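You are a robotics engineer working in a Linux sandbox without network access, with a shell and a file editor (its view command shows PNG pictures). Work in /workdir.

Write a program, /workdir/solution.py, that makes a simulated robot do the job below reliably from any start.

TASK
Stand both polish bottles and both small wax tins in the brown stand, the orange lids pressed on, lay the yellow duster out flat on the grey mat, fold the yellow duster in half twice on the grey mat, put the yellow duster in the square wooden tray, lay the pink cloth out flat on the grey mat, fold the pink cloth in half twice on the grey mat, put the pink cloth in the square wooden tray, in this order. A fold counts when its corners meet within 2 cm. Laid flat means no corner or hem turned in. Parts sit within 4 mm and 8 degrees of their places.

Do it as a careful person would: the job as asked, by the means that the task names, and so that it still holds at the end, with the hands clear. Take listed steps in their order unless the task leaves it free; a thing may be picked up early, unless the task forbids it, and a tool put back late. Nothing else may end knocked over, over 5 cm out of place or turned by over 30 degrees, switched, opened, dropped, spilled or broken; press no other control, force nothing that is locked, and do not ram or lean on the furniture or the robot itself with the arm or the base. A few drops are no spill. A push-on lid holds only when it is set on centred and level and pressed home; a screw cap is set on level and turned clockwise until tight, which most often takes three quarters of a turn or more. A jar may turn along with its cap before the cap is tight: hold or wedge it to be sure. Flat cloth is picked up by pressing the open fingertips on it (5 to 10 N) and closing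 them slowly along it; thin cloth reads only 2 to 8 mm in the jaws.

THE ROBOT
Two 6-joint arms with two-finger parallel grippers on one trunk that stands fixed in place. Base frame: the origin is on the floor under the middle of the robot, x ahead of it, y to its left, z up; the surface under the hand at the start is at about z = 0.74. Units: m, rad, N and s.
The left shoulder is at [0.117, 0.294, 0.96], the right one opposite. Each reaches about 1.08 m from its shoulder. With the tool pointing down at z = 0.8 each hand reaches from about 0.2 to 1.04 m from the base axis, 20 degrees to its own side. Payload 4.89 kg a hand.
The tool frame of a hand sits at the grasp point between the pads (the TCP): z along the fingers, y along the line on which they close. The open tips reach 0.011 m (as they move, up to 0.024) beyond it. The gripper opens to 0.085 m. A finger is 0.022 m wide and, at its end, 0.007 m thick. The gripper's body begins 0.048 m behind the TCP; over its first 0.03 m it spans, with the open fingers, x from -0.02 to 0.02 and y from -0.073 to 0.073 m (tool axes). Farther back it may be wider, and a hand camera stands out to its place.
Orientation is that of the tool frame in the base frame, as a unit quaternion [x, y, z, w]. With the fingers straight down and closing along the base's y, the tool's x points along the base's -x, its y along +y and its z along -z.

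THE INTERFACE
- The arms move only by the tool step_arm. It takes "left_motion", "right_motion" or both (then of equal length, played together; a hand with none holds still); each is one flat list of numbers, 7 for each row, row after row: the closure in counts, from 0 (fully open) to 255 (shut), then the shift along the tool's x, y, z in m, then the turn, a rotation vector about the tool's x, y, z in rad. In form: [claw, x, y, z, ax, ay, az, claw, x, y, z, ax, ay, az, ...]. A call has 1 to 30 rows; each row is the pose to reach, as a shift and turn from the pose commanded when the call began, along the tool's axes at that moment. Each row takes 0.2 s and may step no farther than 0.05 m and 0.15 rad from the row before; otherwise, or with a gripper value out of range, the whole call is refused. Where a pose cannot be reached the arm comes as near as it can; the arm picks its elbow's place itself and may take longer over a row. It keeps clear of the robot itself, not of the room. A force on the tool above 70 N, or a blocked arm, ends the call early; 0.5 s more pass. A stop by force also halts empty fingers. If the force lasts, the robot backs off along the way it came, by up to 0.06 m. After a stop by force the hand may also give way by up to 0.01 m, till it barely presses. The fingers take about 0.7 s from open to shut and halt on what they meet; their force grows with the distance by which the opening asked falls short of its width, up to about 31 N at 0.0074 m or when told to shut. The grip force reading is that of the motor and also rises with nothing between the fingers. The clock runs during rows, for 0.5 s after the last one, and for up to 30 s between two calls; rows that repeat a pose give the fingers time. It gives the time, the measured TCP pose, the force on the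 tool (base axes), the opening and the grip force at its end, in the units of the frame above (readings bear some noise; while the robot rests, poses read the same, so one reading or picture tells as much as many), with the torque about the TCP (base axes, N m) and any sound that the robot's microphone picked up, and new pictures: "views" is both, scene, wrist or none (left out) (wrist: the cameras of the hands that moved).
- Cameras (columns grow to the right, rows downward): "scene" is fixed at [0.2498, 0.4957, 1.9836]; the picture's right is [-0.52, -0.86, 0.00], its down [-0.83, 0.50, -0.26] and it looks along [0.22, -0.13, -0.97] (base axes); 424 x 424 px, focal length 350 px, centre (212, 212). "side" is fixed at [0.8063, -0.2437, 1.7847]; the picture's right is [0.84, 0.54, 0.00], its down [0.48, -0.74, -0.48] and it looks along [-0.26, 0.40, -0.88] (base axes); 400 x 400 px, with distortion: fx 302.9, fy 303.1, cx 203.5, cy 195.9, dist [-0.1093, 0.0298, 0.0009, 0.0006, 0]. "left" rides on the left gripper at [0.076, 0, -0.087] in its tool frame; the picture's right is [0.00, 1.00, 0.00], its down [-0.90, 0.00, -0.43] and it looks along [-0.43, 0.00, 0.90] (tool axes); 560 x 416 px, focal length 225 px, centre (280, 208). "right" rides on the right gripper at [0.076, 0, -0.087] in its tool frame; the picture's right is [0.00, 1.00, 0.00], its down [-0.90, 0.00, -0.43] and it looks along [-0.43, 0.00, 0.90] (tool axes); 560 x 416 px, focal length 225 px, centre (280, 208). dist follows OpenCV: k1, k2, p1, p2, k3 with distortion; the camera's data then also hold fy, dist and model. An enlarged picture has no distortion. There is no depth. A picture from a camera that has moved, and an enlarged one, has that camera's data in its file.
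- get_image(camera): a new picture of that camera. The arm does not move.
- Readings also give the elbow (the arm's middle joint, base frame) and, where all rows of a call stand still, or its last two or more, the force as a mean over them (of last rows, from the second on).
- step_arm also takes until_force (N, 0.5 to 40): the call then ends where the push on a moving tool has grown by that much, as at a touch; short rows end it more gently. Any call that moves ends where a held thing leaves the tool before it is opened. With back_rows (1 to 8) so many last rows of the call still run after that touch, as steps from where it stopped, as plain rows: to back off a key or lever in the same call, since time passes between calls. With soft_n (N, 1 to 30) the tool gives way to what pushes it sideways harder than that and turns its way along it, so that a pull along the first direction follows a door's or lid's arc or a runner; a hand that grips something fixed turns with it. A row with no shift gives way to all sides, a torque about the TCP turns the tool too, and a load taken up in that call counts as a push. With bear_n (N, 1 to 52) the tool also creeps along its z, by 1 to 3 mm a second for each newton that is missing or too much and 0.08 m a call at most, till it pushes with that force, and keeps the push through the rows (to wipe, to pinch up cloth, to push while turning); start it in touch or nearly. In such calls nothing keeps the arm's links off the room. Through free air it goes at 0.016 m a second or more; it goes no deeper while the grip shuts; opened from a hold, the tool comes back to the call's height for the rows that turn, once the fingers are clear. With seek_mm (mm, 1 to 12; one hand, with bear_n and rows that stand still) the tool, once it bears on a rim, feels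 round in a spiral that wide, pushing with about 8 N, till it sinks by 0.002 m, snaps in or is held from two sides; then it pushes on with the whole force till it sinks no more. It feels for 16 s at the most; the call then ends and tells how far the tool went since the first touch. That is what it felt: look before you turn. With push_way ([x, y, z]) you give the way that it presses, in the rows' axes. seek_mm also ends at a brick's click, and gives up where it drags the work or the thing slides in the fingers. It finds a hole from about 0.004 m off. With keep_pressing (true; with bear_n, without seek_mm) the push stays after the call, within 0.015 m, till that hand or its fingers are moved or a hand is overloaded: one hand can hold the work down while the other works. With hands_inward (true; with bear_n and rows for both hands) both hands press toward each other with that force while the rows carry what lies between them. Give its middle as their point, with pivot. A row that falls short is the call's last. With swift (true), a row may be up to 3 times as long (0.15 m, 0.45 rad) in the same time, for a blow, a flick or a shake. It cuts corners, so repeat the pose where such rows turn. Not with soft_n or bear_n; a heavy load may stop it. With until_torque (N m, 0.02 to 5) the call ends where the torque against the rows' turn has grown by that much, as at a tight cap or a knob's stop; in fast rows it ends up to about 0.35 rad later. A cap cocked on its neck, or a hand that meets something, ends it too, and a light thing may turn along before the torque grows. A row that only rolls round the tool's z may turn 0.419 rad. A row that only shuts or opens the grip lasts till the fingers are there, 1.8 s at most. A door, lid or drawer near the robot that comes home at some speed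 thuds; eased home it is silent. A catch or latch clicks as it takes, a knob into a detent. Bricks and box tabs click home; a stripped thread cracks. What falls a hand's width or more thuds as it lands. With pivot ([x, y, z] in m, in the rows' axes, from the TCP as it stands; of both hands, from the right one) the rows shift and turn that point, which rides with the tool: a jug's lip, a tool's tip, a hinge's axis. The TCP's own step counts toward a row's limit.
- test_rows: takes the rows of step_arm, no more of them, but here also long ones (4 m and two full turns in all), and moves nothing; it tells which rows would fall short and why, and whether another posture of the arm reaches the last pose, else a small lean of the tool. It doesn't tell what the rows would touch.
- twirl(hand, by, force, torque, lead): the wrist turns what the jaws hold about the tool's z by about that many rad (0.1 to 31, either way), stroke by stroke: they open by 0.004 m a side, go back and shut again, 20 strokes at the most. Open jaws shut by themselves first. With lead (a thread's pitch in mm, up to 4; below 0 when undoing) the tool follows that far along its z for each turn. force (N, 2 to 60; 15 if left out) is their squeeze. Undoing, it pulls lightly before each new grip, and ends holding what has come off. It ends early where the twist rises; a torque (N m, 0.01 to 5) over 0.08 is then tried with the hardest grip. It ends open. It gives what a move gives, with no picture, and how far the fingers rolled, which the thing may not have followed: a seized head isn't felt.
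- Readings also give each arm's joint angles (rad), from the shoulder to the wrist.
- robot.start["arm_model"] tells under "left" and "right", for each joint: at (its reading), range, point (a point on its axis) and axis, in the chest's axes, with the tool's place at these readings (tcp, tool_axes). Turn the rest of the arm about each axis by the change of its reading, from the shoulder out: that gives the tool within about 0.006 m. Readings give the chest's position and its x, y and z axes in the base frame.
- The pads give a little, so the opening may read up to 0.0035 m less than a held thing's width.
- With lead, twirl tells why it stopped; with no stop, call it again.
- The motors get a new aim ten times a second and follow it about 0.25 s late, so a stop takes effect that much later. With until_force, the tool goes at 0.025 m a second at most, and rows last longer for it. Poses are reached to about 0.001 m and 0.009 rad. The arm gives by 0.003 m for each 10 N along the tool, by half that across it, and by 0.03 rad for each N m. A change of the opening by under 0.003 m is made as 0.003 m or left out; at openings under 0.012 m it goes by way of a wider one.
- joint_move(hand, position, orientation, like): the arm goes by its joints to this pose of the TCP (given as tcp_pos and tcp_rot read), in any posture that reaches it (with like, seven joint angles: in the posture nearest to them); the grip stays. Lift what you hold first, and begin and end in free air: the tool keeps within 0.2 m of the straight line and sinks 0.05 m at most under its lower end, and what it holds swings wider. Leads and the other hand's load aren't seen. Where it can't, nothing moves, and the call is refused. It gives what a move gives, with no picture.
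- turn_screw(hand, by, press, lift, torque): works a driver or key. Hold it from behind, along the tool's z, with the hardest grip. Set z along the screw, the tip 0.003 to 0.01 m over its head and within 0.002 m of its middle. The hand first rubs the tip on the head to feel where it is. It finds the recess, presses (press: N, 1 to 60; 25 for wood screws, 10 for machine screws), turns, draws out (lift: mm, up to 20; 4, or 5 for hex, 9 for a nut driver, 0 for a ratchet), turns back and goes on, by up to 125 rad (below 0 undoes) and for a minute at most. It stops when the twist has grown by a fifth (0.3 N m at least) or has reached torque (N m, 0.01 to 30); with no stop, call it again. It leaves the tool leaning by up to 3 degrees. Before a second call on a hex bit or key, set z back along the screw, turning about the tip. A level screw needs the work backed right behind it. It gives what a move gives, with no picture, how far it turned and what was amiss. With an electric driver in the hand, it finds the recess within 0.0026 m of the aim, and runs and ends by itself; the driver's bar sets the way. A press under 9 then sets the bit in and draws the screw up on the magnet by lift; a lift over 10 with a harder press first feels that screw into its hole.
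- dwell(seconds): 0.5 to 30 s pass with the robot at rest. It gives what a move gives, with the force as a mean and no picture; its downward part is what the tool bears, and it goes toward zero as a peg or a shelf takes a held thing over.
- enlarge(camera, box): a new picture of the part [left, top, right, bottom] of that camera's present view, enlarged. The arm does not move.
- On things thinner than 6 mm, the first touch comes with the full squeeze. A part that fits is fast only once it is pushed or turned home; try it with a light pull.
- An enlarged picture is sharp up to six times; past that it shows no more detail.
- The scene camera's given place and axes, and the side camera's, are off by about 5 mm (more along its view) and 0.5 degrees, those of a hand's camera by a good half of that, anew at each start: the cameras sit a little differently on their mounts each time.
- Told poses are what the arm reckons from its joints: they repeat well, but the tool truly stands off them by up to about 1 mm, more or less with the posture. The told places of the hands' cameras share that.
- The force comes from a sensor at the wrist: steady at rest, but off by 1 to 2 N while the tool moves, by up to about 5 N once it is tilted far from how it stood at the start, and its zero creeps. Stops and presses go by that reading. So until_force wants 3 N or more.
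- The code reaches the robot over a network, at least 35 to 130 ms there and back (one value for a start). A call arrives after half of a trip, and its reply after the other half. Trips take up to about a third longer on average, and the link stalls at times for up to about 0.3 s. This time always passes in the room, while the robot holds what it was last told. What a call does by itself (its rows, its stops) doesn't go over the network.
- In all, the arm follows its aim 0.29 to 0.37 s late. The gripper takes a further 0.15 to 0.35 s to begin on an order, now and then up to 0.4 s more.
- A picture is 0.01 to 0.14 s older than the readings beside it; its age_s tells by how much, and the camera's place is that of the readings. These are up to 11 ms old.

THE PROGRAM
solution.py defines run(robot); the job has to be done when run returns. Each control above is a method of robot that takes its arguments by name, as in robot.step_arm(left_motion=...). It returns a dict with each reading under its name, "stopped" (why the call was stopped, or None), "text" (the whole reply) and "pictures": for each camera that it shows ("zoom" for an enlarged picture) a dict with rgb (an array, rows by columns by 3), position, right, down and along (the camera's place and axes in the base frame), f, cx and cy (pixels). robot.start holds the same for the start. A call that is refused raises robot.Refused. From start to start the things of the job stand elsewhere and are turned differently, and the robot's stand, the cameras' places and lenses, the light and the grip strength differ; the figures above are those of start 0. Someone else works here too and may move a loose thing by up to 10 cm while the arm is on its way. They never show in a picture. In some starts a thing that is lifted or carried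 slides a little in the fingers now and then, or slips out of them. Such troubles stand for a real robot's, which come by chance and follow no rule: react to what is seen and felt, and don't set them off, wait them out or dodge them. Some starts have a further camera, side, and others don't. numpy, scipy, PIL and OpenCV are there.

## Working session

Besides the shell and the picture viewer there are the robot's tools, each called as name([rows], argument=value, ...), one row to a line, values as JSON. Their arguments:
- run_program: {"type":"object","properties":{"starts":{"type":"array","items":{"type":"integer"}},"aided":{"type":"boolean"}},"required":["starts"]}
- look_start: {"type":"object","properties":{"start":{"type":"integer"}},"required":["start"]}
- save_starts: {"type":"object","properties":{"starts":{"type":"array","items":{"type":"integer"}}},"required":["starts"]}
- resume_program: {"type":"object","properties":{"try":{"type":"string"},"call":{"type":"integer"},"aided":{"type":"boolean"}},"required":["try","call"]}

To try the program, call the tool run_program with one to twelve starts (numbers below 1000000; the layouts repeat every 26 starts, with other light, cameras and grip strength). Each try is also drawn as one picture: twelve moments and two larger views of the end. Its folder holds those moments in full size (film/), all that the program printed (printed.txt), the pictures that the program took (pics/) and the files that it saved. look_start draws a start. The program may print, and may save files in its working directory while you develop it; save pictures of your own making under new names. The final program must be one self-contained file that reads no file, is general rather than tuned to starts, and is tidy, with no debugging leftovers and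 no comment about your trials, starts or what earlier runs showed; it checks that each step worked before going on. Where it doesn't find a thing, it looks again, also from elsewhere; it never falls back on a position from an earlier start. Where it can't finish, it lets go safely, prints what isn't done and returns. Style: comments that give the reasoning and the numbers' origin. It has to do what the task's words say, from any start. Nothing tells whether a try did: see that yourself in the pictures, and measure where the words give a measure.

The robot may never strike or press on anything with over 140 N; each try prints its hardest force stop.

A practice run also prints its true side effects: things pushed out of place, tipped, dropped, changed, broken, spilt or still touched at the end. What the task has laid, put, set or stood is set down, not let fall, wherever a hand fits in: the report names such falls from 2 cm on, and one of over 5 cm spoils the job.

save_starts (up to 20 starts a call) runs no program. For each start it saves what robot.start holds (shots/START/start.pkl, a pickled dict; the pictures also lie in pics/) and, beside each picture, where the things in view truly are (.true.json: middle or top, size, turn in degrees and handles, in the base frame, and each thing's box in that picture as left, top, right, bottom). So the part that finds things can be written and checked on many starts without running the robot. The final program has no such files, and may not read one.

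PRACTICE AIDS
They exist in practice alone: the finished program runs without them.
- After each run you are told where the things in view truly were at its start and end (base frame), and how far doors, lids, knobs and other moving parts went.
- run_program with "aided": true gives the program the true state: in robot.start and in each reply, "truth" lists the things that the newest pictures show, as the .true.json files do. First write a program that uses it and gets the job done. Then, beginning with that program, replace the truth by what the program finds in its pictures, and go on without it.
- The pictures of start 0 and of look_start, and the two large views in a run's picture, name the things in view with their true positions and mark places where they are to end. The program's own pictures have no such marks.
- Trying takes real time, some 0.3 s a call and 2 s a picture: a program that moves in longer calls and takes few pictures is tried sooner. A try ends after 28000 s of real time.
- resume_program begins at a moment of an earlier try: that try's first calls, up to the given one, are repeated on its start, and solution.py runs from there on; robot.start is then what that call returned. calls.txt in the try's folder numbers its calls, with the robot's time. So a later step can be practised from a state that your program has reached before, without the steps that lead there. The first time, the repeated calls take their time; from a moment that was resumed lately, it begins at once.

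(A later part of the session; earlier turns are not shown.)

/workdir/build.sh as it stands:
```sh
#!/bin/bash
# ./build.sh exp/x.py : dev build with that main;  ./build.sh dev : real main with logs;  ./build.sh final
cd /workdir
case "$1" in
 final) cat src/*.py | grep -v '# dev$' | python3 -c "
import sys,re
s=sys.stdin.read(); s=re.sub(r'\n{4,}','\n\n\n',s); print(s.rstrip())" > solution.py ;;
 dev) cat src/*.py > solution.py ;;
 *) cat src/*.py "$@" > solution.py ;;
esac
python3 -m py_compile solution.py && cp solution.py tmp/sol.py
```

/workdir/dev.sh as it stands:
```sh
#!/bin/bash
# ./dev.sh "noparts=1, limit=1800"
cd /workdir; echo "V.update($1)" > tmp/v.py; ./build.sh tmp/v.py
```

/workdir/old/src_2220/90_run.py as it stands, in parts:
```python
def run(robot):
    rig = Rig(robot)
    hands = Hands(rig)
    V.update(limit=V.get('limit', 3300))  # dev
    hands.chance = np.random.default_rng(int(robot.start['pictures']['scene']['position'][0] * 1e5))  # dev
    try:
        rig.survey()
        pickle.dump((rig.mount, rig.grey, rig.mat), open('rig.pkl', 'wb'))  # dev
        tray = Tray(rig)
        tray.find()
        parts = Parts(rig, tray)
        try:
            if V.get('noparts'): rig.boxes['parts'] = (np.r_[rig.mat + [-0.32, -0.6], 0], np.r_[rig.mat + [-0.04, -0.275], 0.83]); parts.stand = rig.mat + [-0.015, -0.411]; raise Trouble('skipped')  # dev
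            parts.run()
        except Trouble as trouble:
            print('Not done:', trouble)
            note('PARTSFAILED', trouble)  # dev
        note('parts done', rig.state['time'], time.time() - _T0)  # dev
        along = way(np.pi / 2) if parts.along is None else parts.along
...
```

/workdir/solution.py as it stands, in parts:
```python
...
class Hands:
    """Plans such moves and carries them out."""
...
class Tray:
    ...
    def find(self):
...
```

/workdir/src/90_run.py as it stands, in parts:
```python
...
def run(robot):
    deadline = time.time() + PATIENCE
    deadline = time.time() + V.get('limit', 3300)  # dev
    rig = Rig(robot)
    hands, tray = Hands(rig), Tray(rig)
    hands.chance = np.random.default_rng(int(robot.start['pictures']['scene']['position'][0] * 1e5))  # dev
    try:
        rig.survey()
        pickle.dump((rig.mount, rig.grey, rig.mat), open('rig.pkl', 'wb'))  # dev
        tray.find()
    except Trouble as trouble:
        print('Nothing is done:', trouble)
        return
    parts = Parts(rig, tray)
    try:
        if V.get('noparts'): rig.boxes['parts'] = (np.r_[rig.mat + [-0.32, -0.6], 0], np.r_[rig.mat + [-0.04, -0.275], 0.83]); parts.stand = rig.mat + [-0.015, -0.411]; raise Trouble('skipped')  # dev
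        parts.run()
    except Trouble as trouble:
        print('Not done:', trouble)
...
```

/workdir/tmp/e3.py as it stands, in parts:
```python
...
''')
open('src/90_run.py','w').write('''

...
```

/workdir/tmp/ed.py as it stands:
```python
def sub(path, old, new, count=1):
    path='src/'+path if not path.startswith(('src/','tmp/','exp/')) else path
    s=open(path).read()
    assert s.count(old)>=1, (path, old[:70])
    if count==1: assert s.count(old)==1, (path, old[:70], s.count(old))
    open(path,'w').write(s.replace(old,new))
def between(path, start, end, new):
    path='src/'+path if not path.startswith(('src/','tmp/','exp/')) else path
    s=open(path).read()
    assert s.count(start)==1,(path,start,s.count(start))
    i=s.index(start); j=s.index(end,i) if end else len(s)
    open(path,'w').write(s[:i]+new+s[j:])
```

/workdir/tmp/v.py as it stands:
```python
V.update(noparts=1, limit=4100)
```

run_program(starts=[208,209,210,211,212,213,214,215,216,220,227,231], aided=true)

```text
start 208: the program crashed; ended at 0 s after 0 calls; force stops 0; side effects: none; picture: runs/075_start208/film.png
truly, at the start (base frame, m): small wax tin middle [0.389, 0.098, 0.758], turned -119.0 degrees; polish bottle middle [0.403, 0.02, 0.783], turned -70.0 degrees; small wax tin middle [0.46, -0.109, 0.758], turned 14.0 degrees; polish bottle middle [0.405, -0.044, 0.783], turned 100.0 degrees; orange tin lid middle [0.504, -0.019, 0.747], turned 24.0 degrees; orange tin lid middle [0.488, 0.121, 0.747], turned 47.0 degrees; yellow duster middle [0.484, 0.774, 0.757], its own corners [[0.518, 0.657, 0.745], [0.52, 0.746, 0.741], [0.417, 0.857, 0.769], [0.557, 0.741, 0.741]], 23% lying open; grey mat top [0.605, 0.405, 0.742], turned -90.0 degrees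; cloth tray top [0.791, -0.004, 0.747], turned -91.0 degrees; pink cloth middle [0.738, 0.828, 0.761], its own corners [[0.747, 0.925, 0.741], [0.729, 0.854, 0.741], [0.682, 0.793, 0.783], [0.725, 0.887, 0.741]], 23% lying open; brown polish stand middle [0.59, -0.006, 0.755], turned -90.0 degrees; square wooden tray middle [0.791, -0.004, 0.757], turned -91.0 degrees
truly, at the end (base frame, m): small wax tin middle [0.389, 0.098, 0.758], turned -119.0 degrees; polish bottle middle [0.403, 0.02, 0.783], turned -70.0 degrees; small wax tin middle [0.46, -0.109, 0.758], turned 14.0 degrees; polish bottle middle [0.405, -0.044, 0.783], turned 100.0 degrees; orange tin lid middle [0.504, -0.019, 0.747], turned 24.0 degrees; orange tin lid middle [0.488, 0.121, 0.747], turned 47.0 degrees; yellow duster middle [0.484, 0.774, 0.757], its own corners [[0.518, 0.657, 0.745], [0.52, 0.746, 0.741], [0.417, 0.857, 0.769], [0.557, 0.741, 0.741]], 23% lying open; grey mat top [0.605, 0.405, 0.742], turned -90.0 degrees; cloth tray top [0.791, -0.004, 0.747], turned -91.0 degrees; pink cloth middle [0.738, 0.828, 0.761], its own corners [[0.747, 0.925, 0.741], [0.729, 0.854, 0.741], [0.682, 0.793, 0.783], [0.725, 0.887, 0.741]], 23% lying open; brown polish stand middle [0.59, -0.006, 0.755], turned -90.0 degrees; square wooden tray middle [0.791, -0.004, 0.757], turned -91.0 degrees
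Traceback (most recent call last):
  File "solution.py", line 2395, in run
    hands, tray = Hands(rig), Tray(rig)
                              ~~~~^^^^^
  File "solution.py", line 1689, in __init__
    self.middle, self.along = rig.mat + [0.18, -0.4], None      # where to look first
                              ~~~~~~~~^~~~~~~~~~~~~~
TypeError: unsupported operand type(s) for +: 'NoneType' and 'list'

start 209: the program crashed; ended at 0 s after 0 calls; force stops 0; side effects: none; picture: runs/075_start209/film.png
truly, at the start (base frame, m): small wax tin middle [0.49, -0.154, 0.758], turned -113.0 degrees; polish bottle middle [0.591, -0.221, 0.783], turned 154.0 degrees; small wax tin middle [0.478, -0.073, 0.758], turned -165.0 degrees; polish bottle middle [0.575, -0.33, 0.783], turned -5.0 degrees; orange tin lid middle [0.567, -0.112, 0.747], turned -169.0 degrees; orange tin lid middle [0.643, -0.133, 0.747], turned -80.0 degrees; yellow duster middle [0.531, 0.687, 0.758], its own corners [[0.51, 0.57, 0.741], [0.57, 0.651, 0.741], [0.497, 0.799, 0.749], [0.545, 0.599, 0.75]], 20% lying open; grey mat top [0.755, 0.205, 0.742], turned -90.0 degrees; cloth tray top [0.936, -0.217, 0.747], turned -91.0 degrees; pink cloth middle [0.806, 0.578, 0.761], its own corners [[0.834, 0.679, 0.741], [0.806, 0.602, 0.741], [0.798, 0.528, 0.781], [0.788, 0.659, 0.742]], 24% lying open; brown polish stand middle [0.74, -0.206, 0.755], turned -90.0 degrees
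truly, at the end (base frame, m): small wax tin middle [0.49, -0.154, 0.758], turned -113.0 degrees; polish bottle middle [0.591, -0.221, 0.783], turned 154.0 degrees; small wax tin middle [0.478, -0.073, 0.758], turned -165.0 degrees; polish bottle middle [0.575, -0.33, 0.783], turned -5.0 degrees; orange tin lid middle [0.567, -0.112, 0.747], turned -169.0 degrees; orange tin lid middle [0.643, -0.133, 0.747], turned -80.0 degrees; yellow duster middle [0.531, 0.687, 0.758], its own corners [[0.51, 0.57, 0.741], [0.57, 0.651, 0.741], [0.497, 0.799, 0.749], [0.545, 0.599, 0.75]], 20% lying open; grey mat top [0.755, 0.205, 0.742], turned -90.0 degrees; cloth tray top [0.936, -0.217, 0.747], turned -91.0 degrees; pink cloth middle [0.806, 0.578, 0.761], its own corners [[0.834, 0.679, 0.741], [0.806, 0.602, 0.741], [0.798, 0.528, 0.781], [0.788, 0.659, 0.742]], 24% lying open; brown polish stand middle [0.74, -0.206, 0.755], turned -90.0 degrees
Traceback (most recent call last):
  File "solution.py", line 2395, in run
    hands, tray = Hands(rig), Tray(rig)
                              ~~~~^^^^^
  File "solution.py", line 1689, in __init__
    self.middle, self.along = rig.mat + [0.18, -0.4], None      # where to look first
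                              ~~~~~~~~^~~~~~~~~~~~~~
TypeError: unsupported operand type(s) for +: 'NoneType' and 'list'

start 210: the program crashed; ended at 0 s after 0 calls; force stops 0; side effects: none; picture: runs/075_start210/film.png
truly, at the start (base frame, m): small wax tin middle [0.302, -0.018, 0.758], turned -65.0 degrees; polish bottle middle [0.431, 0.201, 0.783], turned 89.0 degrees; small wax tin middle [0.421, -0.043, 0.758], turned 47.0 degrees; polish bottle middle [0.447, 0.033, 0.783], turned 118.0 degrees; orange tin lid middle [0.355, 0.215, 0.747], turned -59.0 degrees; orange tin lid middle [0.371, 0.124, 0.747], turned 146.0 degrees; yellow duster middle [0.408, 0.911, 0.761], its own corners [[0.447, 0.8, 0.747], [0.44, 0.892, 0.741], [0.396, 1.058, 0.753], [0.431, 0.835, 0.768]], 24% lying open; grey mat top [0.555, 0.505, 0.742], turned -90.0 degrees; cloth tray top [0.736, 0.096, 0.747], turned -96.0 degrees; pink cloth middle [0.63, 0.925, 0.757], its own corners [[0.614, 1.04, 0.741], [0.61, 0.925, 0.741], [0.638, 0.772, 0.741], [0.559, 0.98, 0.746]], 32% lying open; brown polish stand middle [0.54, 0.094, 0.755], turned -90.0 degrees; square wooden tray middle [0.736, 0.096, 0.757], turned -96.0 degrees; orange t-shirt middle [0.505, -0.244, 0.752], its own corners (two of the hem, then the upper outer ends) [[0.311, -0.241, 0.745], [0.307, -0.254, 0.765], [0.459, -0.326, 0.759], [0.454, -0.164, 0.759]], the middle of its top edge [0.615, -0.258, 0.759], 37% lying open
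truly, at the end (base frame, m): small wax tin middle [0.302, -0.018, 0.758], turned -65.0 degrees; polish bottle middle [0.431, 0.201, 0.783], turned 89.0 degrees; small wax tin middle [0.421, -0.043, 0.758], turned 47.0 degrees; polish bottle middle [0.447, 0.033, 0.783], turned 118.0 degrees; orange tin lid middle [0.355, 0.215, 0.747], turned -59.0 degrees; orange tin lid middle [0.371, 0.124, 0.747], turned 146.0 degrees; yellow duster middle [0.408, 0.911, 0.761], its own corners [[0.447, 0.8, 0.747], [0.44, 0.892, 0.741], [0.396, 1.058, 0.753], [0.431, 0.835, 0.768]], 24% lying open; grey mat top [0.555, 0.505, 0.742], turned -90.0 degrees; cloth tray top [0.736, 0.096, 0.747], turned -96.0 degrees; pink cloth middle [0.63, 0.925, 0.757], its own corners [[0.614, 1.04, 0.741], [0.61, 0.925, 0.741], [0.638, 0.772, 0.741], [0.559, 0.98, 0.746]], 32% lying open; brown polish stand middle [0.54, 0.094, 0.755], turned -90.0 degrees; square wooden tray middle [0.736, 0.096, 0.757], turned -96.0 degrees; orange t-shirt middle [0.505, -0.244, 0.752], its own corners (two of the hem, then the upper outer ends) [[0.311, -0.241, 0.745], [0.307, -0.254, 0.765], [0.459, -0.326, 0.759], [0.454, -0.164, 0.759]], the middle of its top edge [0.615, -0.258, 0.759], 37% lying open
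Traceback (most recent call last):
  File "solution.py", line 2395, in run
    hands, tray = Hands(rig), Tray(rig)
                              ~~~~^^^^^
  File "solution.py", line 1689, in __init__
    self.middle, self.along = rig.mat + [0.18, -0.4], None      # where to look first
                              ~~~~~~~~^~~~~~~~~~~~~~
TypeError: unsupported operand type(s) for +: 'NoneType' and 'list'

start 211: the program crashed; ended at 0 s after 0 calls; force stops 0; side effects: none; picture: runs/075_start211/film.png
truly, at the start (base frame, m): small wax tin middle [0.4, -0.076, 0.758], turned 14.0 degrees; polish bottle middle [0.44, -0.147, 0.783], turned -51.0 degrees; small wax tin middle [0.496, -0.043, 0.758], turned -74.0 degrees; polish bottle middle [0.378, 0.015, 0.783], turned -159.0 degrees; orange tin lid middle [0.344, -0.177, 0.747], turned -64.0 degrees; orange tin lid middle [0.494, 0.054, 0.747], turned -16.0 degrees; yellow duster middle [0.464, 0.808, 0.759], its own corners [[0.449, 0.692, 0.742], [0.496, 0.772, 0.741], [0.451, 0.917, 0.759], [0.423, 0.728, 0.76]], 19% lying open; grey mat top [0.605, 0.355, 0.742], turned -90.0 degrees; cloth tray top [0.777, -0.075, 0.747], turned -85.0 degrees; pink cloth middle [0.733, 0.73, 0.763], its own corners [[0.707, 0.823, 0.741], [0.712, 0.777, 0.741], [0.723, 0.674, 0.783], [0.68, 0.757, 0.741]], 24% lying open; brown polish stand middle [0.59, -0.056, 0.755], turned -90.0 degrees
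truly, at the end (base frame, m): small wax tin middle [0.4, -0.076, 0.758], turned 14.0 degrees; polish bottle middle [0.44, -0.147, 0.783], turned -51.0 degrees; small wax tin middle [0.496, -0.043, 0.758], turned -74.0 degrees; polish bottle middle [0.378, 0.015, 0.783], turned -159.0 degrees; orange tin lid middle [0.344, -0.177, 0.747], turned -64.0 degrees; orange tin lid middle [0.494, 0.054, 0.747], turned -16.0 degrees; yellow duster middle [0.464, 0.808, 0.759], its own corners [[0.449, 0.692, 0.742], [0.496, 0.772, 0.741], [0.451, 0.917, 0.759], [0.423, 0.728, 0.76]], 19% lying open; grey mat top [0.605, 0.355, 0.742], turned -90.0 degrees; cloth tray top [0.777, -0.075, 0.747], turned -85.0 degrees; pink cloth middle [0.733, 0.73, 0.763], its own corners [[0.707, 0.823, 0.741], [0.712, 0.777, 0.741], [0.723, 0.674, 0.783], [0.68, 0.757, 0.741]], 24% lying open; brown polish stand middle [0.59, -0.056, 0.755], turned -90.0 degrees
Traceback (most recent call last):
  File "solution.py", line 2395, in run
    hands, tray = Hands(rig), Tray(rig)
                              ~~~~^^^^^
  File "solution.py", line 1689, in __init__
    self.middle, self.along = rig.mat + [0.18, -0.4], None      # where to look first
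                              ~~~~~~~~^~~~~~~~~~~~~~
TypeError: unsupported operand type(s) for +: 'NoneType' and 'list'

start 212: the program crashed; ended at 0 s after 0 calls; force stops 0; side effects: none; picture: runs/075_start212/film.png
truly, at the start (base frame, m): small wax tin middle [0.603, -0.519, 0.758], turned -146.0 degrees; polish bottle middle [0.615, -0.437, 0.783], turned -141.0 degrees; small wax tin middle [0.684, -0.509, 0.758], turned 162.0 degrees; polish bottle middle [0.767, -0.455, 0.783], turned 123.0 degrees; orange tin lid middle [0.61, -0.313, 0.747], turned 65.0 degrees; orange tin lid middle [0.751, -0.331, 0.747], turned 87.0 degrees; yellow duster middle [0.75, 0.447, 0.761], its own corners [[0.77, 0.332, 0.741], [0.776, 0.414, 0.741], [0.716, 0.541, 0.757], [0.744, 0.373, 0.752]], 19% lying open; grey mat top [0.855, 0.005, 0.742], turned -90.0 degrees; cloth tray top [1.027, -0.394, 0.747], turned -89.0 degrees; pink cloth middle [0.995, 0.378, 0.759], its own corners [[1.006, 0.479, 0.741], [0.982, 0.394, 0.741], [0.96, 0.345, 0.783], [0.971, 0.466, 0.741]], 26% lying open
truly, at the end (base frame, m): small wax tin middle [0.603, -0.519, 0.758], turned -146.0 degrees; polish bottle middle [0.615, -0.437, 0.783], turned -141.0 degrees; small wax tin middle [0.684, -0.509, 0.758], turned 162.0 degrees; polish bottle middle [0.767, -0.455, 0.783], turned 123.0 degrees; orange tin lid middle [0.61, -0.313, 0.747], turned 65.0 degrees; orange tin lid middle [0.751, -0.331, 0.747], turned 87.0 degrees; yellow duster middle [0.75, 0.447, 0.761], its own corners [[0.77, 0.332, 0.741], [0.776, 0.414, 0.741], [0.716, 0.541, 0.757], [0.744, 0.373, 0.752]], 19% lying open; grey mat top [0.855, 0.005, 0.742], turned -90.0 degrees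; cloth tray top [1.027, -0.394, 0.747], turned -89.0 degrees; pink cloth middle [0.995, 0.378, 0.759], its own corners [[1.006, 0.479, 0.741], [0.982, 0.394, 0.741], [0.96, 0.345, 0.783], [0.971, 0.466, 0.741]], 26% lying open
Traceback (most recent call last):
  File "solution.py", line 2395, in run
    hands, tray = Hands(rig), Tray(rig)
                              ~~~~^^^^^
  File "solution.py", line 1689, in __init__
    self.middle, self.along = rig.mat + [0.18, -0.4], None      # where to look first
                              ~~~~~~~~^~~~~~~~~~~~~~
TypeError: unsupported operand type(s) for +: 'NoneType' and 'list'

start 213: the program crashed; ended at 0 s after 0 calls; force stops 0; side effects: none; picture: runs/075_start213/film.png
truly, at the start (base frame, m): small wax tin middle [0.473, -0.028, 0.758], turned -100.0 degrees; polish bottle middle [0.4, -0.1, 0.783], turned 48.0 degrees; small wax tin middle [0.545, -0.06, 0.758], turned 179.0 degrees; polish bottle middle [0.56, 0.097, 0.783], turned -22.0 degrees; orange tin lid middle [0.454, 0.053, 0.747], turned 118.0 degrees; orange tin lid middle [0.41, 0.143, 0.748], turned 135.0 degrees; yellow duster middle [0.46, 0.831, 0.759], its own corners [[0.511, 0.729, 0.741], [0.498, 0.805, 0.741], [0.404, 0.932, 0.741], [0.489, 0.766, 0.761]], 21% lying open; grey mat top [0.655, 0.405, 0.742], turned -90.0 degrees; cloth tray top [0.85, -0.008, 0.747], turned -93.0 degrees; pink cloth middle [0.705, 0.827, 0.764], its own corners [[0.726, 0.934, 0.741], [0.7, 0.858, 0.741], [0.686, 0.785, 0.778], [0.681, 0.873, 0.741]], 23% lying open; brown polish stand middle [0.64, -0.006, 0.755], turned -90.0 degrees; square wooden tray middle [0.85, -0.008, 0.757], turned -93.0 degrees
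truly, at the end (base frame, m): small wax tin middle [0.473, -0.028, 0.758], turned -100.0 degrees; polish bottle middle [0.4, -0.1, 0.783], turned 48.0 degrees; small wax tin middle [0.545, -0.06, 0.758], turned 179.0 degrees; polish bottle middle [0.56, 0.097, 0.783], turned -22.0 degrees; orange tin lid middle [0.454, 0.053, 0.747], turned 118.0 degrees; orange tin lid middle [0.41, 0.143, 0.748], turned 135.0 degrees; yellow duster middle [0.46, 0.831, 0.759], its own corners [[0.511, 0.729, 0.741], [0.498, 0.805, 0.741], [0.404, 0.932, 0.741], [0.489, 0.766, 0.761]], 21% lying open; grey mat top [0.655, 0.405, 0.742], turned -90.0 degrees; cloth tray top [0.85, -0.008, 0.747], turned -93.0 degrees; pink cloth middle [0.705, 0.827, 0.764], its own corners [[0.726, 0.934, 0.741], [0.7, 0.858, 0.741], [0.686, 0.785, 0.778], [0.681, 0.873, 0.741]], 23% lying open; brown polish stand middle [0.64, -0.006, 0.755], turned -90.0 degrees; square wooden tray middle [0.85, -0.008, 0.757], turned -93.0 degrees
Traceback (most recent call last):
  File "solution.py", line 2395, in run
    hands, tray = Hands(rig), Tray(rig)
                              ~~~~^^^^^
  File "solution.py", line 1689, in __init__
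    self.middle, self.along = rig.mat + [0.18, -0.4], None      # where to look first
                              ~~~~~~~~^~~~~~~~~~~~~~
TypeError: unsupported operand type(s) for +: 'NoneType' and 'list'

start 214: the program crashed; ended at 0 s after 0 calls; force stops 0; side effects: none; picture: runs/075_start214/film.png
truly, at the start (base frame, m): small wax tin middle [0.603, 0.023, 0.758], turned 48.0 degrees; polish bottle middle [0.512, -0.097, 0.783], turned -117.0 degrees; small wax tin middle [0.588, -0.115, 0.758], turned 89.0 degrees; polish bottle middle [0.476, -0.01, 0.783], turned -2.0 degrees; orange tin lid middle [0.44, 0.087, 0.747], turned 97.0 degrees; orange tin lid middle [0.549, 0.114, 0.747], turned 114.0 degrees; yellow duster middle [0.593, 0.851, 0.765], its own corners [[0.639, 0.738, 0.752], [0.639, 0.828, 0.741], [0.526, 0.921, 0.741], [0.595, 0.764, 0.772]], 16% lying open; grey mat top [0.705, 0.405, 0.742], turned -90.0 degrees; cloth tray top [0.894, -0.031, 0.747], turned -89.0 degrees; pink cloth middle [0.801, 0.846, 0.761], its own corners [[0.807, 0.953, 0.741], [0.796, 0.85, 0.741], [0.761, 0.798, 0.784], [0.735, 0.91, 0.745]], 26% lying open; brown polish stand middle [0.69, -0.006, 0.755], turned -90.0 degrees; square wooden tray middle [0.894, -0.031, 0.757], turned -89.0 degrees
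truly, at the end (base frame, m): small wax tin middle [0.603, 0.023, 0.758], turned 48.0 degrees; polish bottle middle [0.512, -0.097, 0.783], turned -117.0 degrees; small wax tin middle [0.588, -0.115, 0.758], turned 89.0 degrees; polish bottle middle [0.476, -0.01, 0.783], turned -2.0 degrees; orange tin lid middle [0.44, 0.087, 0.747], turned 97.0 degrees; orange tin lid middle [0.549, 0.114, 0.747], turned 114.0 degrees; yellow duster middle [0.593, 0.851, 0.765], its own corners [[0.639, 0.738, 0.752], [0.639, 0.828, 0.741], [0.526, 0.921, 0.741], [0.595, 0.764, 0.772]], 16% lying open; grey mat top [0.705, 0.405, 0.742], turned -90.0 degrees; cloth tray top [0.894, -0.031, 0.747], turned -89.0 degrees; pink cloth middle [0.801, 0.846, 0.761], its own corners [[0.807, 0.953, 0.741], [0.796, 0.85, 0.741], [0.761, 0.798, 0.784], [0.735, 0.91, 0.745]], 26% lying open; brown polish stand middle [0.69, -0.006, 0.755], turned -90.0 degrees; square wooden tray middle [0.894, -0.031, 0.757], turned -89.0 degrees
Traceback (most recent call last):
  File "solution.py", line 2395, in run
    hands, tray = Hands(rig), Tray(rig)
                              ~~~~^^^^^
  File "solution.py", line 1689, in __init__
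    self.middle, self.along = rig.mat + [0.18, -0.4], None      # where to look first
                              ~~~~~~~~^~~~~~~~~~~~~~
TypeError: unsupported operand type(s) for +: 'NoneType' and 'list'

start 215: the program crashed; ended at 0 s after 0 calls; force stops 0; side effects: none; picture: runs/075_start215/film.png
truly, at the start (base frame, m): small wax tin middle [0.45, -0.382, 0.758], turned -83.0 degrees; polish bottle middle [0.452, -0.454, 0.783], turned -134.0 degrees; small wax tin middle [0.537, -0.423, 0.758], turned -38.0 degrees; polish bottle middle [0.537, -0.301, 0.783], turned 8.0 degrees; orange tin lid middle [0.409, -0.283, 0.747], turned 174.0 degrees; orange tin lid middle [0.506, -0.524, 0.747], turned -77.0 degrees; yellow duster middle [0.509, 0.414, 0.761], its own corners [[0.48, 0.311, 0.741], [0.542, 0.38, 0.741], [0.491, 0.513, 0.774], [0.463, 0.331, 0.741]], 18% lying open; grey mat top [0.655, 0.005, 0.742], turned -90.0 degrees; cloth tray top [0.836, -0.401, 0.747], turned -89.0 degrees; pink cloth middle [0.767, 0.444, 0.759], its own corners [[0.737, 0.523, 0.741], [0.754, 0.45, 0.741], [0.733, 0.389, 0.78], [0.72, 0.513, 0.741]], 24% lying open; brown polish stand middle [0.64, -0.406, 0.755], turned -90.0 degrees
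truly, at the end (base frame, m): small wax tin middle [0.45, -0.382, 0.758], turned -83.0 degrees; polish bottle middle [0.452, -0.454, 0.783], turned -134.0 degrees; small wax tin middle [0.537, -0.423, 0.758], turned -38.0 degrees; polish bottle middle [0.537, -0.301, 0.783], turned 8.0 degrees; orange tin lid middle [0.409, -0.283, 0.747], turned 174.0 degrees; orange tin lid middle [0.506, -0.524, 0.747], turned -77.0 degrees; yellow duster middle [0.509, 0.414, 0.761], its own corners [[0.48, 0.311, 0.741], [0.542, 0.38, 0.741], [0.491, 0.513, 0.774], [0.463, 0.331, 0.741]], 18% lying open; grey mat top [0.655, 0.005, 0.742], turned -90.0 degrees; cloth tray top [0.836, -0.401, 0.747], turned -89.0 degrees; pink cloth middle [0.767, 0.444, 0.759], its own corners [[0.737, 0.523, 0.741], [0.754, 0.45, 0.741], [0.733, 0.389, 0.78], [0.72, 0.513, 0.741]], 24% lying open; brown polish stand middle [0.64, -0.406, 0.755], turned -90.0 degrees
Traceback (most recent call last):
  File "solution.py", line 2395, in run
    hands, tray = Hands(rig), Tray(rig)
                              ~~~~^^^^^
  File "solution.py", line 1689, in __init__
    self.middle, self.along = rig.mat + [0.18, -0.4], None      # where to look first
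                              ~~~~~~~~^~~~~~~~~~~~~~
TypeError: unsupported operand type(s) for +: 'NoneType' and 'list'

start 216: the program crashed; ended at 0 s after 0 calls; force stops 0; side effects: none; picture: runs/075_start216/film.png
truly, at the start (base frame, m): small wax tin middle [0.393, 0.035, 0.758], turned -5.0 degrees; polish bottle middle [0.549, -0.029, 0.783], turned -20.0 degrees; small wax tin middle [0.386, -0.09, 0.758], turned -70.0 degrees; polish bottle middle [0.484, 0.051, 0.783], turned 161.0 degrees; orange tin lid middle [0.512, -0.115, 0.747], turned -13.0 degrees; orange tin lid middle [0.477, 0.132, 0.747], turned 77.0 degrees; yellow duster middle [0.46, 0.867, 0.761], its own corners [[0.52, 0.774, 0.741], [0.507, 0.841, 0.741], [0.415, 0.956, 0.741], [0.473, 0.787, 0.75]], 19% lying open; grey mat top [0.655, 0.455, 0.742], turned -90.0 degrees; cloth tray top [0.851, 0.037, 0.747], turned -88.0 degrees; pink cloth middle [0.722, 0.864, 0.757], its own corners [[0.744, 0.963, 0.741], [0.733, 0.902, 0.741], [0.655, 0.859, 0.749], [0.708, 0.966, 0.742]], 28% lying open; brown polish stand middle [0.64, 0.044, 0.755], turned -90.0 degrees
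truly, at the end (base frame, m): small wax tin middle [0.393, 0.035, 0.758], turned -5.0 degrees; polish bottle middle [0.549, -0.029, 0.783], turned -20.0 degrees; small wax tin middle [0.386, -0.09, 0.758], turned -70.0 degrees; polish bottle middle [0.484, 0.051, 0.783], turned 161.0 degrees; orange tin lid middle [0.512, -0.115, 0.747], turned -13.0 degrees; orange tin lid middle [0.477, 0.132, 0.747], turned 77.0 degrees; yellow duster middle [0.46, 0.867, 0.761], its own corners [[0.52, 0.774, 0.741], [0.507, 0.841, 0.741], [0.415, 0.956, 0.741], [0.473, 0.787, 0.75]], 19% lying open; grey mat top [0.655, 0.455, 0.742], turned -90.0 degrees; cloth tray top [0.851, 0.037, 0.747], turned -88.0 degrees; pink cloth middle [0.722, 0.864, 0.757], its own corners [[0.744, 0.963, 0.741], [0.733, 0.902, 0.741], [0.655, 0.859, 0.749], [0.708, 0.966, 0.742]], 28% lying open; brown polish stand middle [0.64, 0.044, 0.755], turned -90.0 degrees
Traceback (most recent call last):
  File "solution.py", line 2395, in run
    hands, tray = Hands(rig), Tray(rig)
                              ~~~~^^^^^
  File "solution.py", line 1689, in __init__
    self.middle, self.along = rig.mat + [0.18, -0.4], None      # where to look first
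                              ~~~~~~~~^~~~~~~~~~~~~~
TypeError: unsupported operand type(s) for +: 'NoneType' and 'list'

start 220: the program crashed; ended at 0 s after 0 calls; force stops 0; side effects: none; picture: runs/075_start220/film.png
truly, at the start (base frame, m): small wax tin middle [0.452, -0.115, 0.758], turned 175.0 degrees; polish bottle middle [0.393, 0.013, 0.783], turned 75.0 degrees; small wax tin middle [0.317, -0.019, 0.758], turned -101.0 degrees; polish bottle middle [0.469, -0.026, 0.783], turned 19.0 degrees; orange tin lid middle [0.349, 0.095, 0.747], turned -157.0 degrees; orange tin lid middle [0.457, 0.097, 0.747], turned -76.0 degrees; yellow duster middle [0.37, 0.821, 0.762], its own corners [[0.392, 0.708, 0.745], [0.414, 0.798, 0.741], [0.325, 0.917, 0.75], [0.376, 0.735, 0.763]], 18% lying open; grey mat top [0.555, 0.405, 0.742], turned -90.0 degrees; cloth tray top [0.73, 0.013, 0.747], turned -88.0 degrees; pink cloth middle [0.698, 0.807, 0.764], its own corners [[0.702, 0.903, 0.741], [0.675, 0.827, 0.741], [0.677, 0.761, 0.785], [0.678, 0.872, 0.757]], 20% lying open; brown polish stand middle [0.54, -0.006, 0.755], turned -90.0 degrees; square wooden tray middle [0.73, 0.013, 0.757], turned -88.0 degrees
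truly, at the end (base frame, m): small wax tin middle [0.452, -0.115, 0.758], turned 175.0 degrees; polish bottle middle [0.393, 0.013, 0.783], turned 75.0 degrees; small wax tin middle [0.317, -0.019, 0.758], turned -101.0 degrees; polish bottle middle [0.469, -0.026, 0.783], turned 19.0 degrees; orange tin lid middle [0.349, 0.095, 0.747], turned -157.0 degrees; orange tin lid middle [0.457, 0.097, 0.747], turned -76.0 degrees; yellow duster middle [0.37, 0.821, 0.762], its own corners [[0.392, 0.708, 0.745], [0.414, 0.798, 0.741], [0.325, 0.917, 0.75], [0.376, 0.735, 0.763]], 18% lying open; grey mat top [0.555, 0.405, 0.742], turned -90.0 degrees; cloth tray top [0.73, 0.013, 0.747], turned -88.0 degrees; pink cloth middle [0.698, 0.807, 0.764], its own corners [[0.702, 0.903, 0.741], [0.675, 0.827, 0.741], [0.677, 0.761, 0.785], [0.678, 0.872, 0.757]], 20% lying open; brown polish stand middle [0.54, -0.006, 0.755], turned -90.0 degrees; square wooden tray middle [0.73, 0.013, 0.757], turned -88.0 degrees
Traceback (most recent call last):
  File "solution.py", line 2395, in run
    hands, tray = Hands(rig), Tray(rig)
                              ~~~~^^^^^
  File "solution.py", line 1689, in __init__
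    self.middle, self.along = rig.mat + [0.18, -0.4], None      # where to look first
                              ~~~~~~~~^~~~~~~~~~~~~~
TypeError: unsupported operand type(s) for +: 'NoneType' and 'list'

start 227: the program crashed; ended at 0 s after 0 calls; force stops 0; side effects: none; picture: runs/075_start227/film.png
truly, at the start (base frame, m): small wax tin middle [0.307, -0.107, 0.758], turned 38.0 degrees; polish bottle middle [0.353, -0.181, 0.783], turned 8.0 degrees; small wax tin middle [0.303, -0.025, 0.758], turned -10.0 degrees; polish bottle middle [0.387, -0.011, 0.783], turned -155.0 degrees; orange tin lid middle [0.255, 0.054, 0.747], turned -82.0 degrees; orange tin lid middle [0.355, 0.065, 0.747], turned -6.0 degrees; yellow duster middle [0.377, 0.779, 0.766], its own corners [[0.436, 0.68, 0.741], [0.425, 0.749, 0.741], [0.299, 0.865, 0.741], [0.407, 0.735, 0.772]], 17% lying open; grey mat top [0.505, 0.355, 0.742], turned -90.0 degrees; cloth tray top [0.687, -0.065, 0.747], turned -93.0 degrees; pink cloth middle [0.626, 0.805, 0.758], its own corners [[0.598, 0.891, 0.741], [0.598, 0.831, 0.741], [0.648, 0.649, 0.763], [0.551, 0.865, 0.742]], 30% lying open; brown polish stand middle [0.49, -0.056, 0.755], turned -90.0 degrees; square wooden tray middle [0.687, -0.065, 0.757], turned -93.0 degrees
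truly, at the end (base frame, m): small wax tin middle [0.307, -0.107, 0.758], turned 38.0 degrees; polish bottle middle [0.353, -0.181, 0.783], turned 8.0 degrees; small wax tin middle [0.303, -0.025, 0.758], turned -10.0 degrees; polish bottle middle [0.387, -0.011, 0.783], turned -155.0 degrees; orange tin lid middle [0.255, 0.054, 0.747], turned -82.0 degrees; orange tin lid middle [0.355, 0.065, 0.747], turned -6.0 degrees; yellow duster middle [0.377, 0.779, 0.766], its own corners [[0.436, 0.68, 0.741], [0.425, 0.749, 0.741], [0.299, 0.865, 0.741], [0.407, 0.735, 0.772]], 17% lying open; grey mat top [0.505, 0.355, 0.742], turned -90.0 degrees; cloth tray top [0.687, -0.065, 0.747], turned -93.0 degrees; pink cloth middle [0.626, 0.805, 0.758], its own corners [[0.598, 0.891, 0.741], [0.598, 0.831, 0.741], [0.648, 0.649, 0.763], [0.551, 0.865, 0.742]], 30% lying open; brown polish stand middle [0.49, -0.056, 0.755], turned -90.0 degrees; square wooden tray middle [0.687, -0.065, 0.757], turned -93.0 degrees
Traceback (most recent call last):
  File "solution.py", line 2395, in run
    hands, tray = Hands(rig), Tray(rig)
                              ~~~~^^^^^
  File "solution.py", line 1689, in __init__
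    self.middle, self.along = rig.mat + [0.18, -0.4], None      # where to look first
                              ~~~~~~~~^~~~~~~~~~~~~~
TypeError: unsupported operand type(s) for +: 'NoneType' and 'list'

start 231: the program crashed; ended at 0 s after 0 calls; force stops 0; side effects: none; picture: runs/075_start231/film.png
truly, at the start (base frame, m): small wax tin middle [0.543, -0.519, 0.758], turned -15.0 degrees; polish bottle middle [0.432, -0.474, 0.783], turned -84.0 degrees; small wax tin middle [0.519, -0.347, 0.758], turned 102.0 degrees; polish bottle middle [0.611, -0.454, 0.783], turned 12.0 degrees; orange tin lid middle [0.436, -0.389, 0.747], turned -170.0 degrees; orange tin lid middle [0.481, -0.258, 0.747], turned -164.0 degrees; yellow duster middle [0.558, 0.522, 0.758], its own corners [[0.612, 0.409, 0.748], [0.603, 0.505, 0.741], [0.487, 0.594, 0.763], [0.57, 0.444, 0.753]], 18% lying open; grey mat top [0.705, 0.055, 0.742], turned -90.0 degrees; cloth tray top [0.9, -0.344, 0.747], turned -91.0 degrees; pink cloth middle [0.799, 0.434, 0.761], its own corners [[0.854, 0.52, 0.741], [0.811, 0.45, 0.741], [0.776, 0.403, 0.782], [0.764, 0.533, 0.742]], 28% lying open; brown polish stand middle [0.69, -0.356, 0.755], turned -90.0 degrees
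truly, at the end (base frame, m): small wax tin middle [0.543, -0.519, 0.758], turned -15.0 degrees; polish bottle middle [0.432, -0.474, 0.783], turned -84.0 degrees; small wax tin middle [0.519, -0.347, 0.758], turned 102.0 degrees; polish bottle middle [0.611, -0.454, 0.783], turned 12.0 degrees; orange tin lid middle [0.436, -0.389, 0.747], turned -170.0 degrees; orange tin lid middle [0.481, -0.258, 0.747], turned -164.0 degrees; yellow duster middle [0.558, 0.522, 0.758], its own corners [[0.612, 0.409, 0.748], [0.603, 0.505, 0.741], [0.487, 0.594, 0.763], [0.57, 0.444, 0.753]], 18% lying open; grey mat top [0.705, 0.055, 0.742], turned -90.0 degrees; cloth tray top [0.9, -0.344, 0.747], turned -91.0 degrees; pink cloth middle [0.799, 0.434, 0.761], its own corners [[0.854, 0.52, 0.741], [0.811, 0.45, 0.741], [0.776, 0.403, 0.782], [0.764, 0.533, 0.742]], 28% lying open; brown polish stand middle [0.69, -0.356, 0.755], turned -90.0 degrees
Traceback (most recent call last):
  File "solution.py", line 2395, in run
    hands, tray = Hands(rig), Tray(rig)
                              ~~~~^^^^^
  File "solution.py", line 1689, in __init__
    self.middle, self.along = rig.mat + [0.18, -0.4], None      # where to look first
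                              ~~~~~~~~^~~~~~~~~~~~~~
TypeError: unsupported operand type(s) for +: 'NoneType' and 'list'
```

```bash
cd /workdir; export PYTHONPATH=$PYTHONPATH:tmp; python3 - <<'E'
from ed import sub
sub('src/90_run.py','''    hands, tray = Hands(rig), Tray(rig)
''','''    hands = Hands(rig)
''')
sub('src/90_run.py','''        tray.find()
''','''        tray = Tray(rig)
        tray.find()
''')
E
./dev.sh "noparts=1, limit=60"; python3 -m pyflakes solution.py 2>/dev/null | head
```

```text
(no output)
```

run_program(starts=[208], aided=true)

```text
start 208: the program ran to its end; ended at 50 s after 36 calls; force stops 0; side effects: none; picture: runs/076_start208/film.png
truly, at the start (base frame, m): small wax tin middle [0.389, 0.098, 0.758], turned -119.0 degrees; polish bottle middle [0.403, 0.02, 0.783], turned -70.0 degrees; small wax tin middle [0.46, -0.109, 0.758], turned 14.0 degrees; polish bottle middle [0.405, -0.044, 0.783], turned 100.0 degrees; orange tin lid middle [0.504, -0.019, 0.747], turned 24.0 degrees; orange tin lid middle [0.488, 0.121, 0.747], turned 47.0 degrees; yellow duster middle [0.484, 0.774, 0.757], its own corners [[0.518, 0.657, 0.745], [0.52, 0.746, 0.741], [0.417, 0.857, 0.769], [0.557, 0.741, 0.741]], 23% lying open; grey mat top [0.605, 0.405, 0.742], turned -90.0 degrees; cloth tray top [0.791, -0.004, 0.747], turned -91.0 degrees; pink cloth middle [0.738, 0.828, 0.761], its own corners [[0.747, 0.925, 0.741], [0.729, 0.854, 0.741], [0.682, 0.793, 0.783], [0.725, 0.887, 0.741]], 23% lying open; brown polish stand middle [0.59, -0.006, 0.755], turned -90.0 degrees; square wooden tray middle [0.791, -0.004, 0.757], turned -91.0 degrees
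truly, at the end (base frame, m): small wax tin middle [0.389, 0.098, 0.758], turned -119.0 degrees; polish bottle middle [0.403, 0.02, 0.783], turned -70.0 degrees; small wax tin middle [0.46, -0.109, 0.758], turned 14.0 degrees; polish bottle middle [0.405, -0.044, 0.783], turned 100.0 degrees; orange tin lid middle [0.504, -0.019, 0.747], turned 24.0 degrees; orange tin lid middle [0.488, 0.121, 0.747], turned 47.0 degrees; yellow duster middle [0.484, 0.774, 0.757], its own corners [[0.518, 0.657, 0.745], [0.52, 0.746, 0.741], [0.417, 0.857, 0.769], [0.557, 0.741, 0.741]], 23% lying open; grey mat top [0.605, 0.405, 0.742], turned -90.0 degrees; cloth tray top [0.791, -0.004, 0.747], turned -91.0 degrees; pink cloth middle [0.738, 0.828, 0.761], its own corners [[0.747, 0.925, 0.741], [0.729, 0.854, 0.741], [0.682, 0.793, 0.783], [0.725, 0.887, 0.741]], 23% lying open; brown polish stand middle [0.59, -0.006, 0.755], turned -90.0 degrees; square wooden tray middle [0.791, -0.004, 0.757], turned -91.0 degrees; orange t-shirt middle [0.555, -0.344, 0.752], its own corners (two of the hem, then the upper outer ends) [[0.361, -0.341, 0.745], [0.357, -0.354, 0.765], [0.509, -0.426, 0.759], [0.504, -0.264, 0.759]], the middle of its top edge [0.665, -0.358, 0.759], 37% lying open
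Not done: skipped
Not done: the yellow duster is not laid flat
Not done: the pink cloth is not laid flat
```

```bash
cd /workdir; ./dev.sh "noparts=1, limit=4000"
```

```text
(no output)
```

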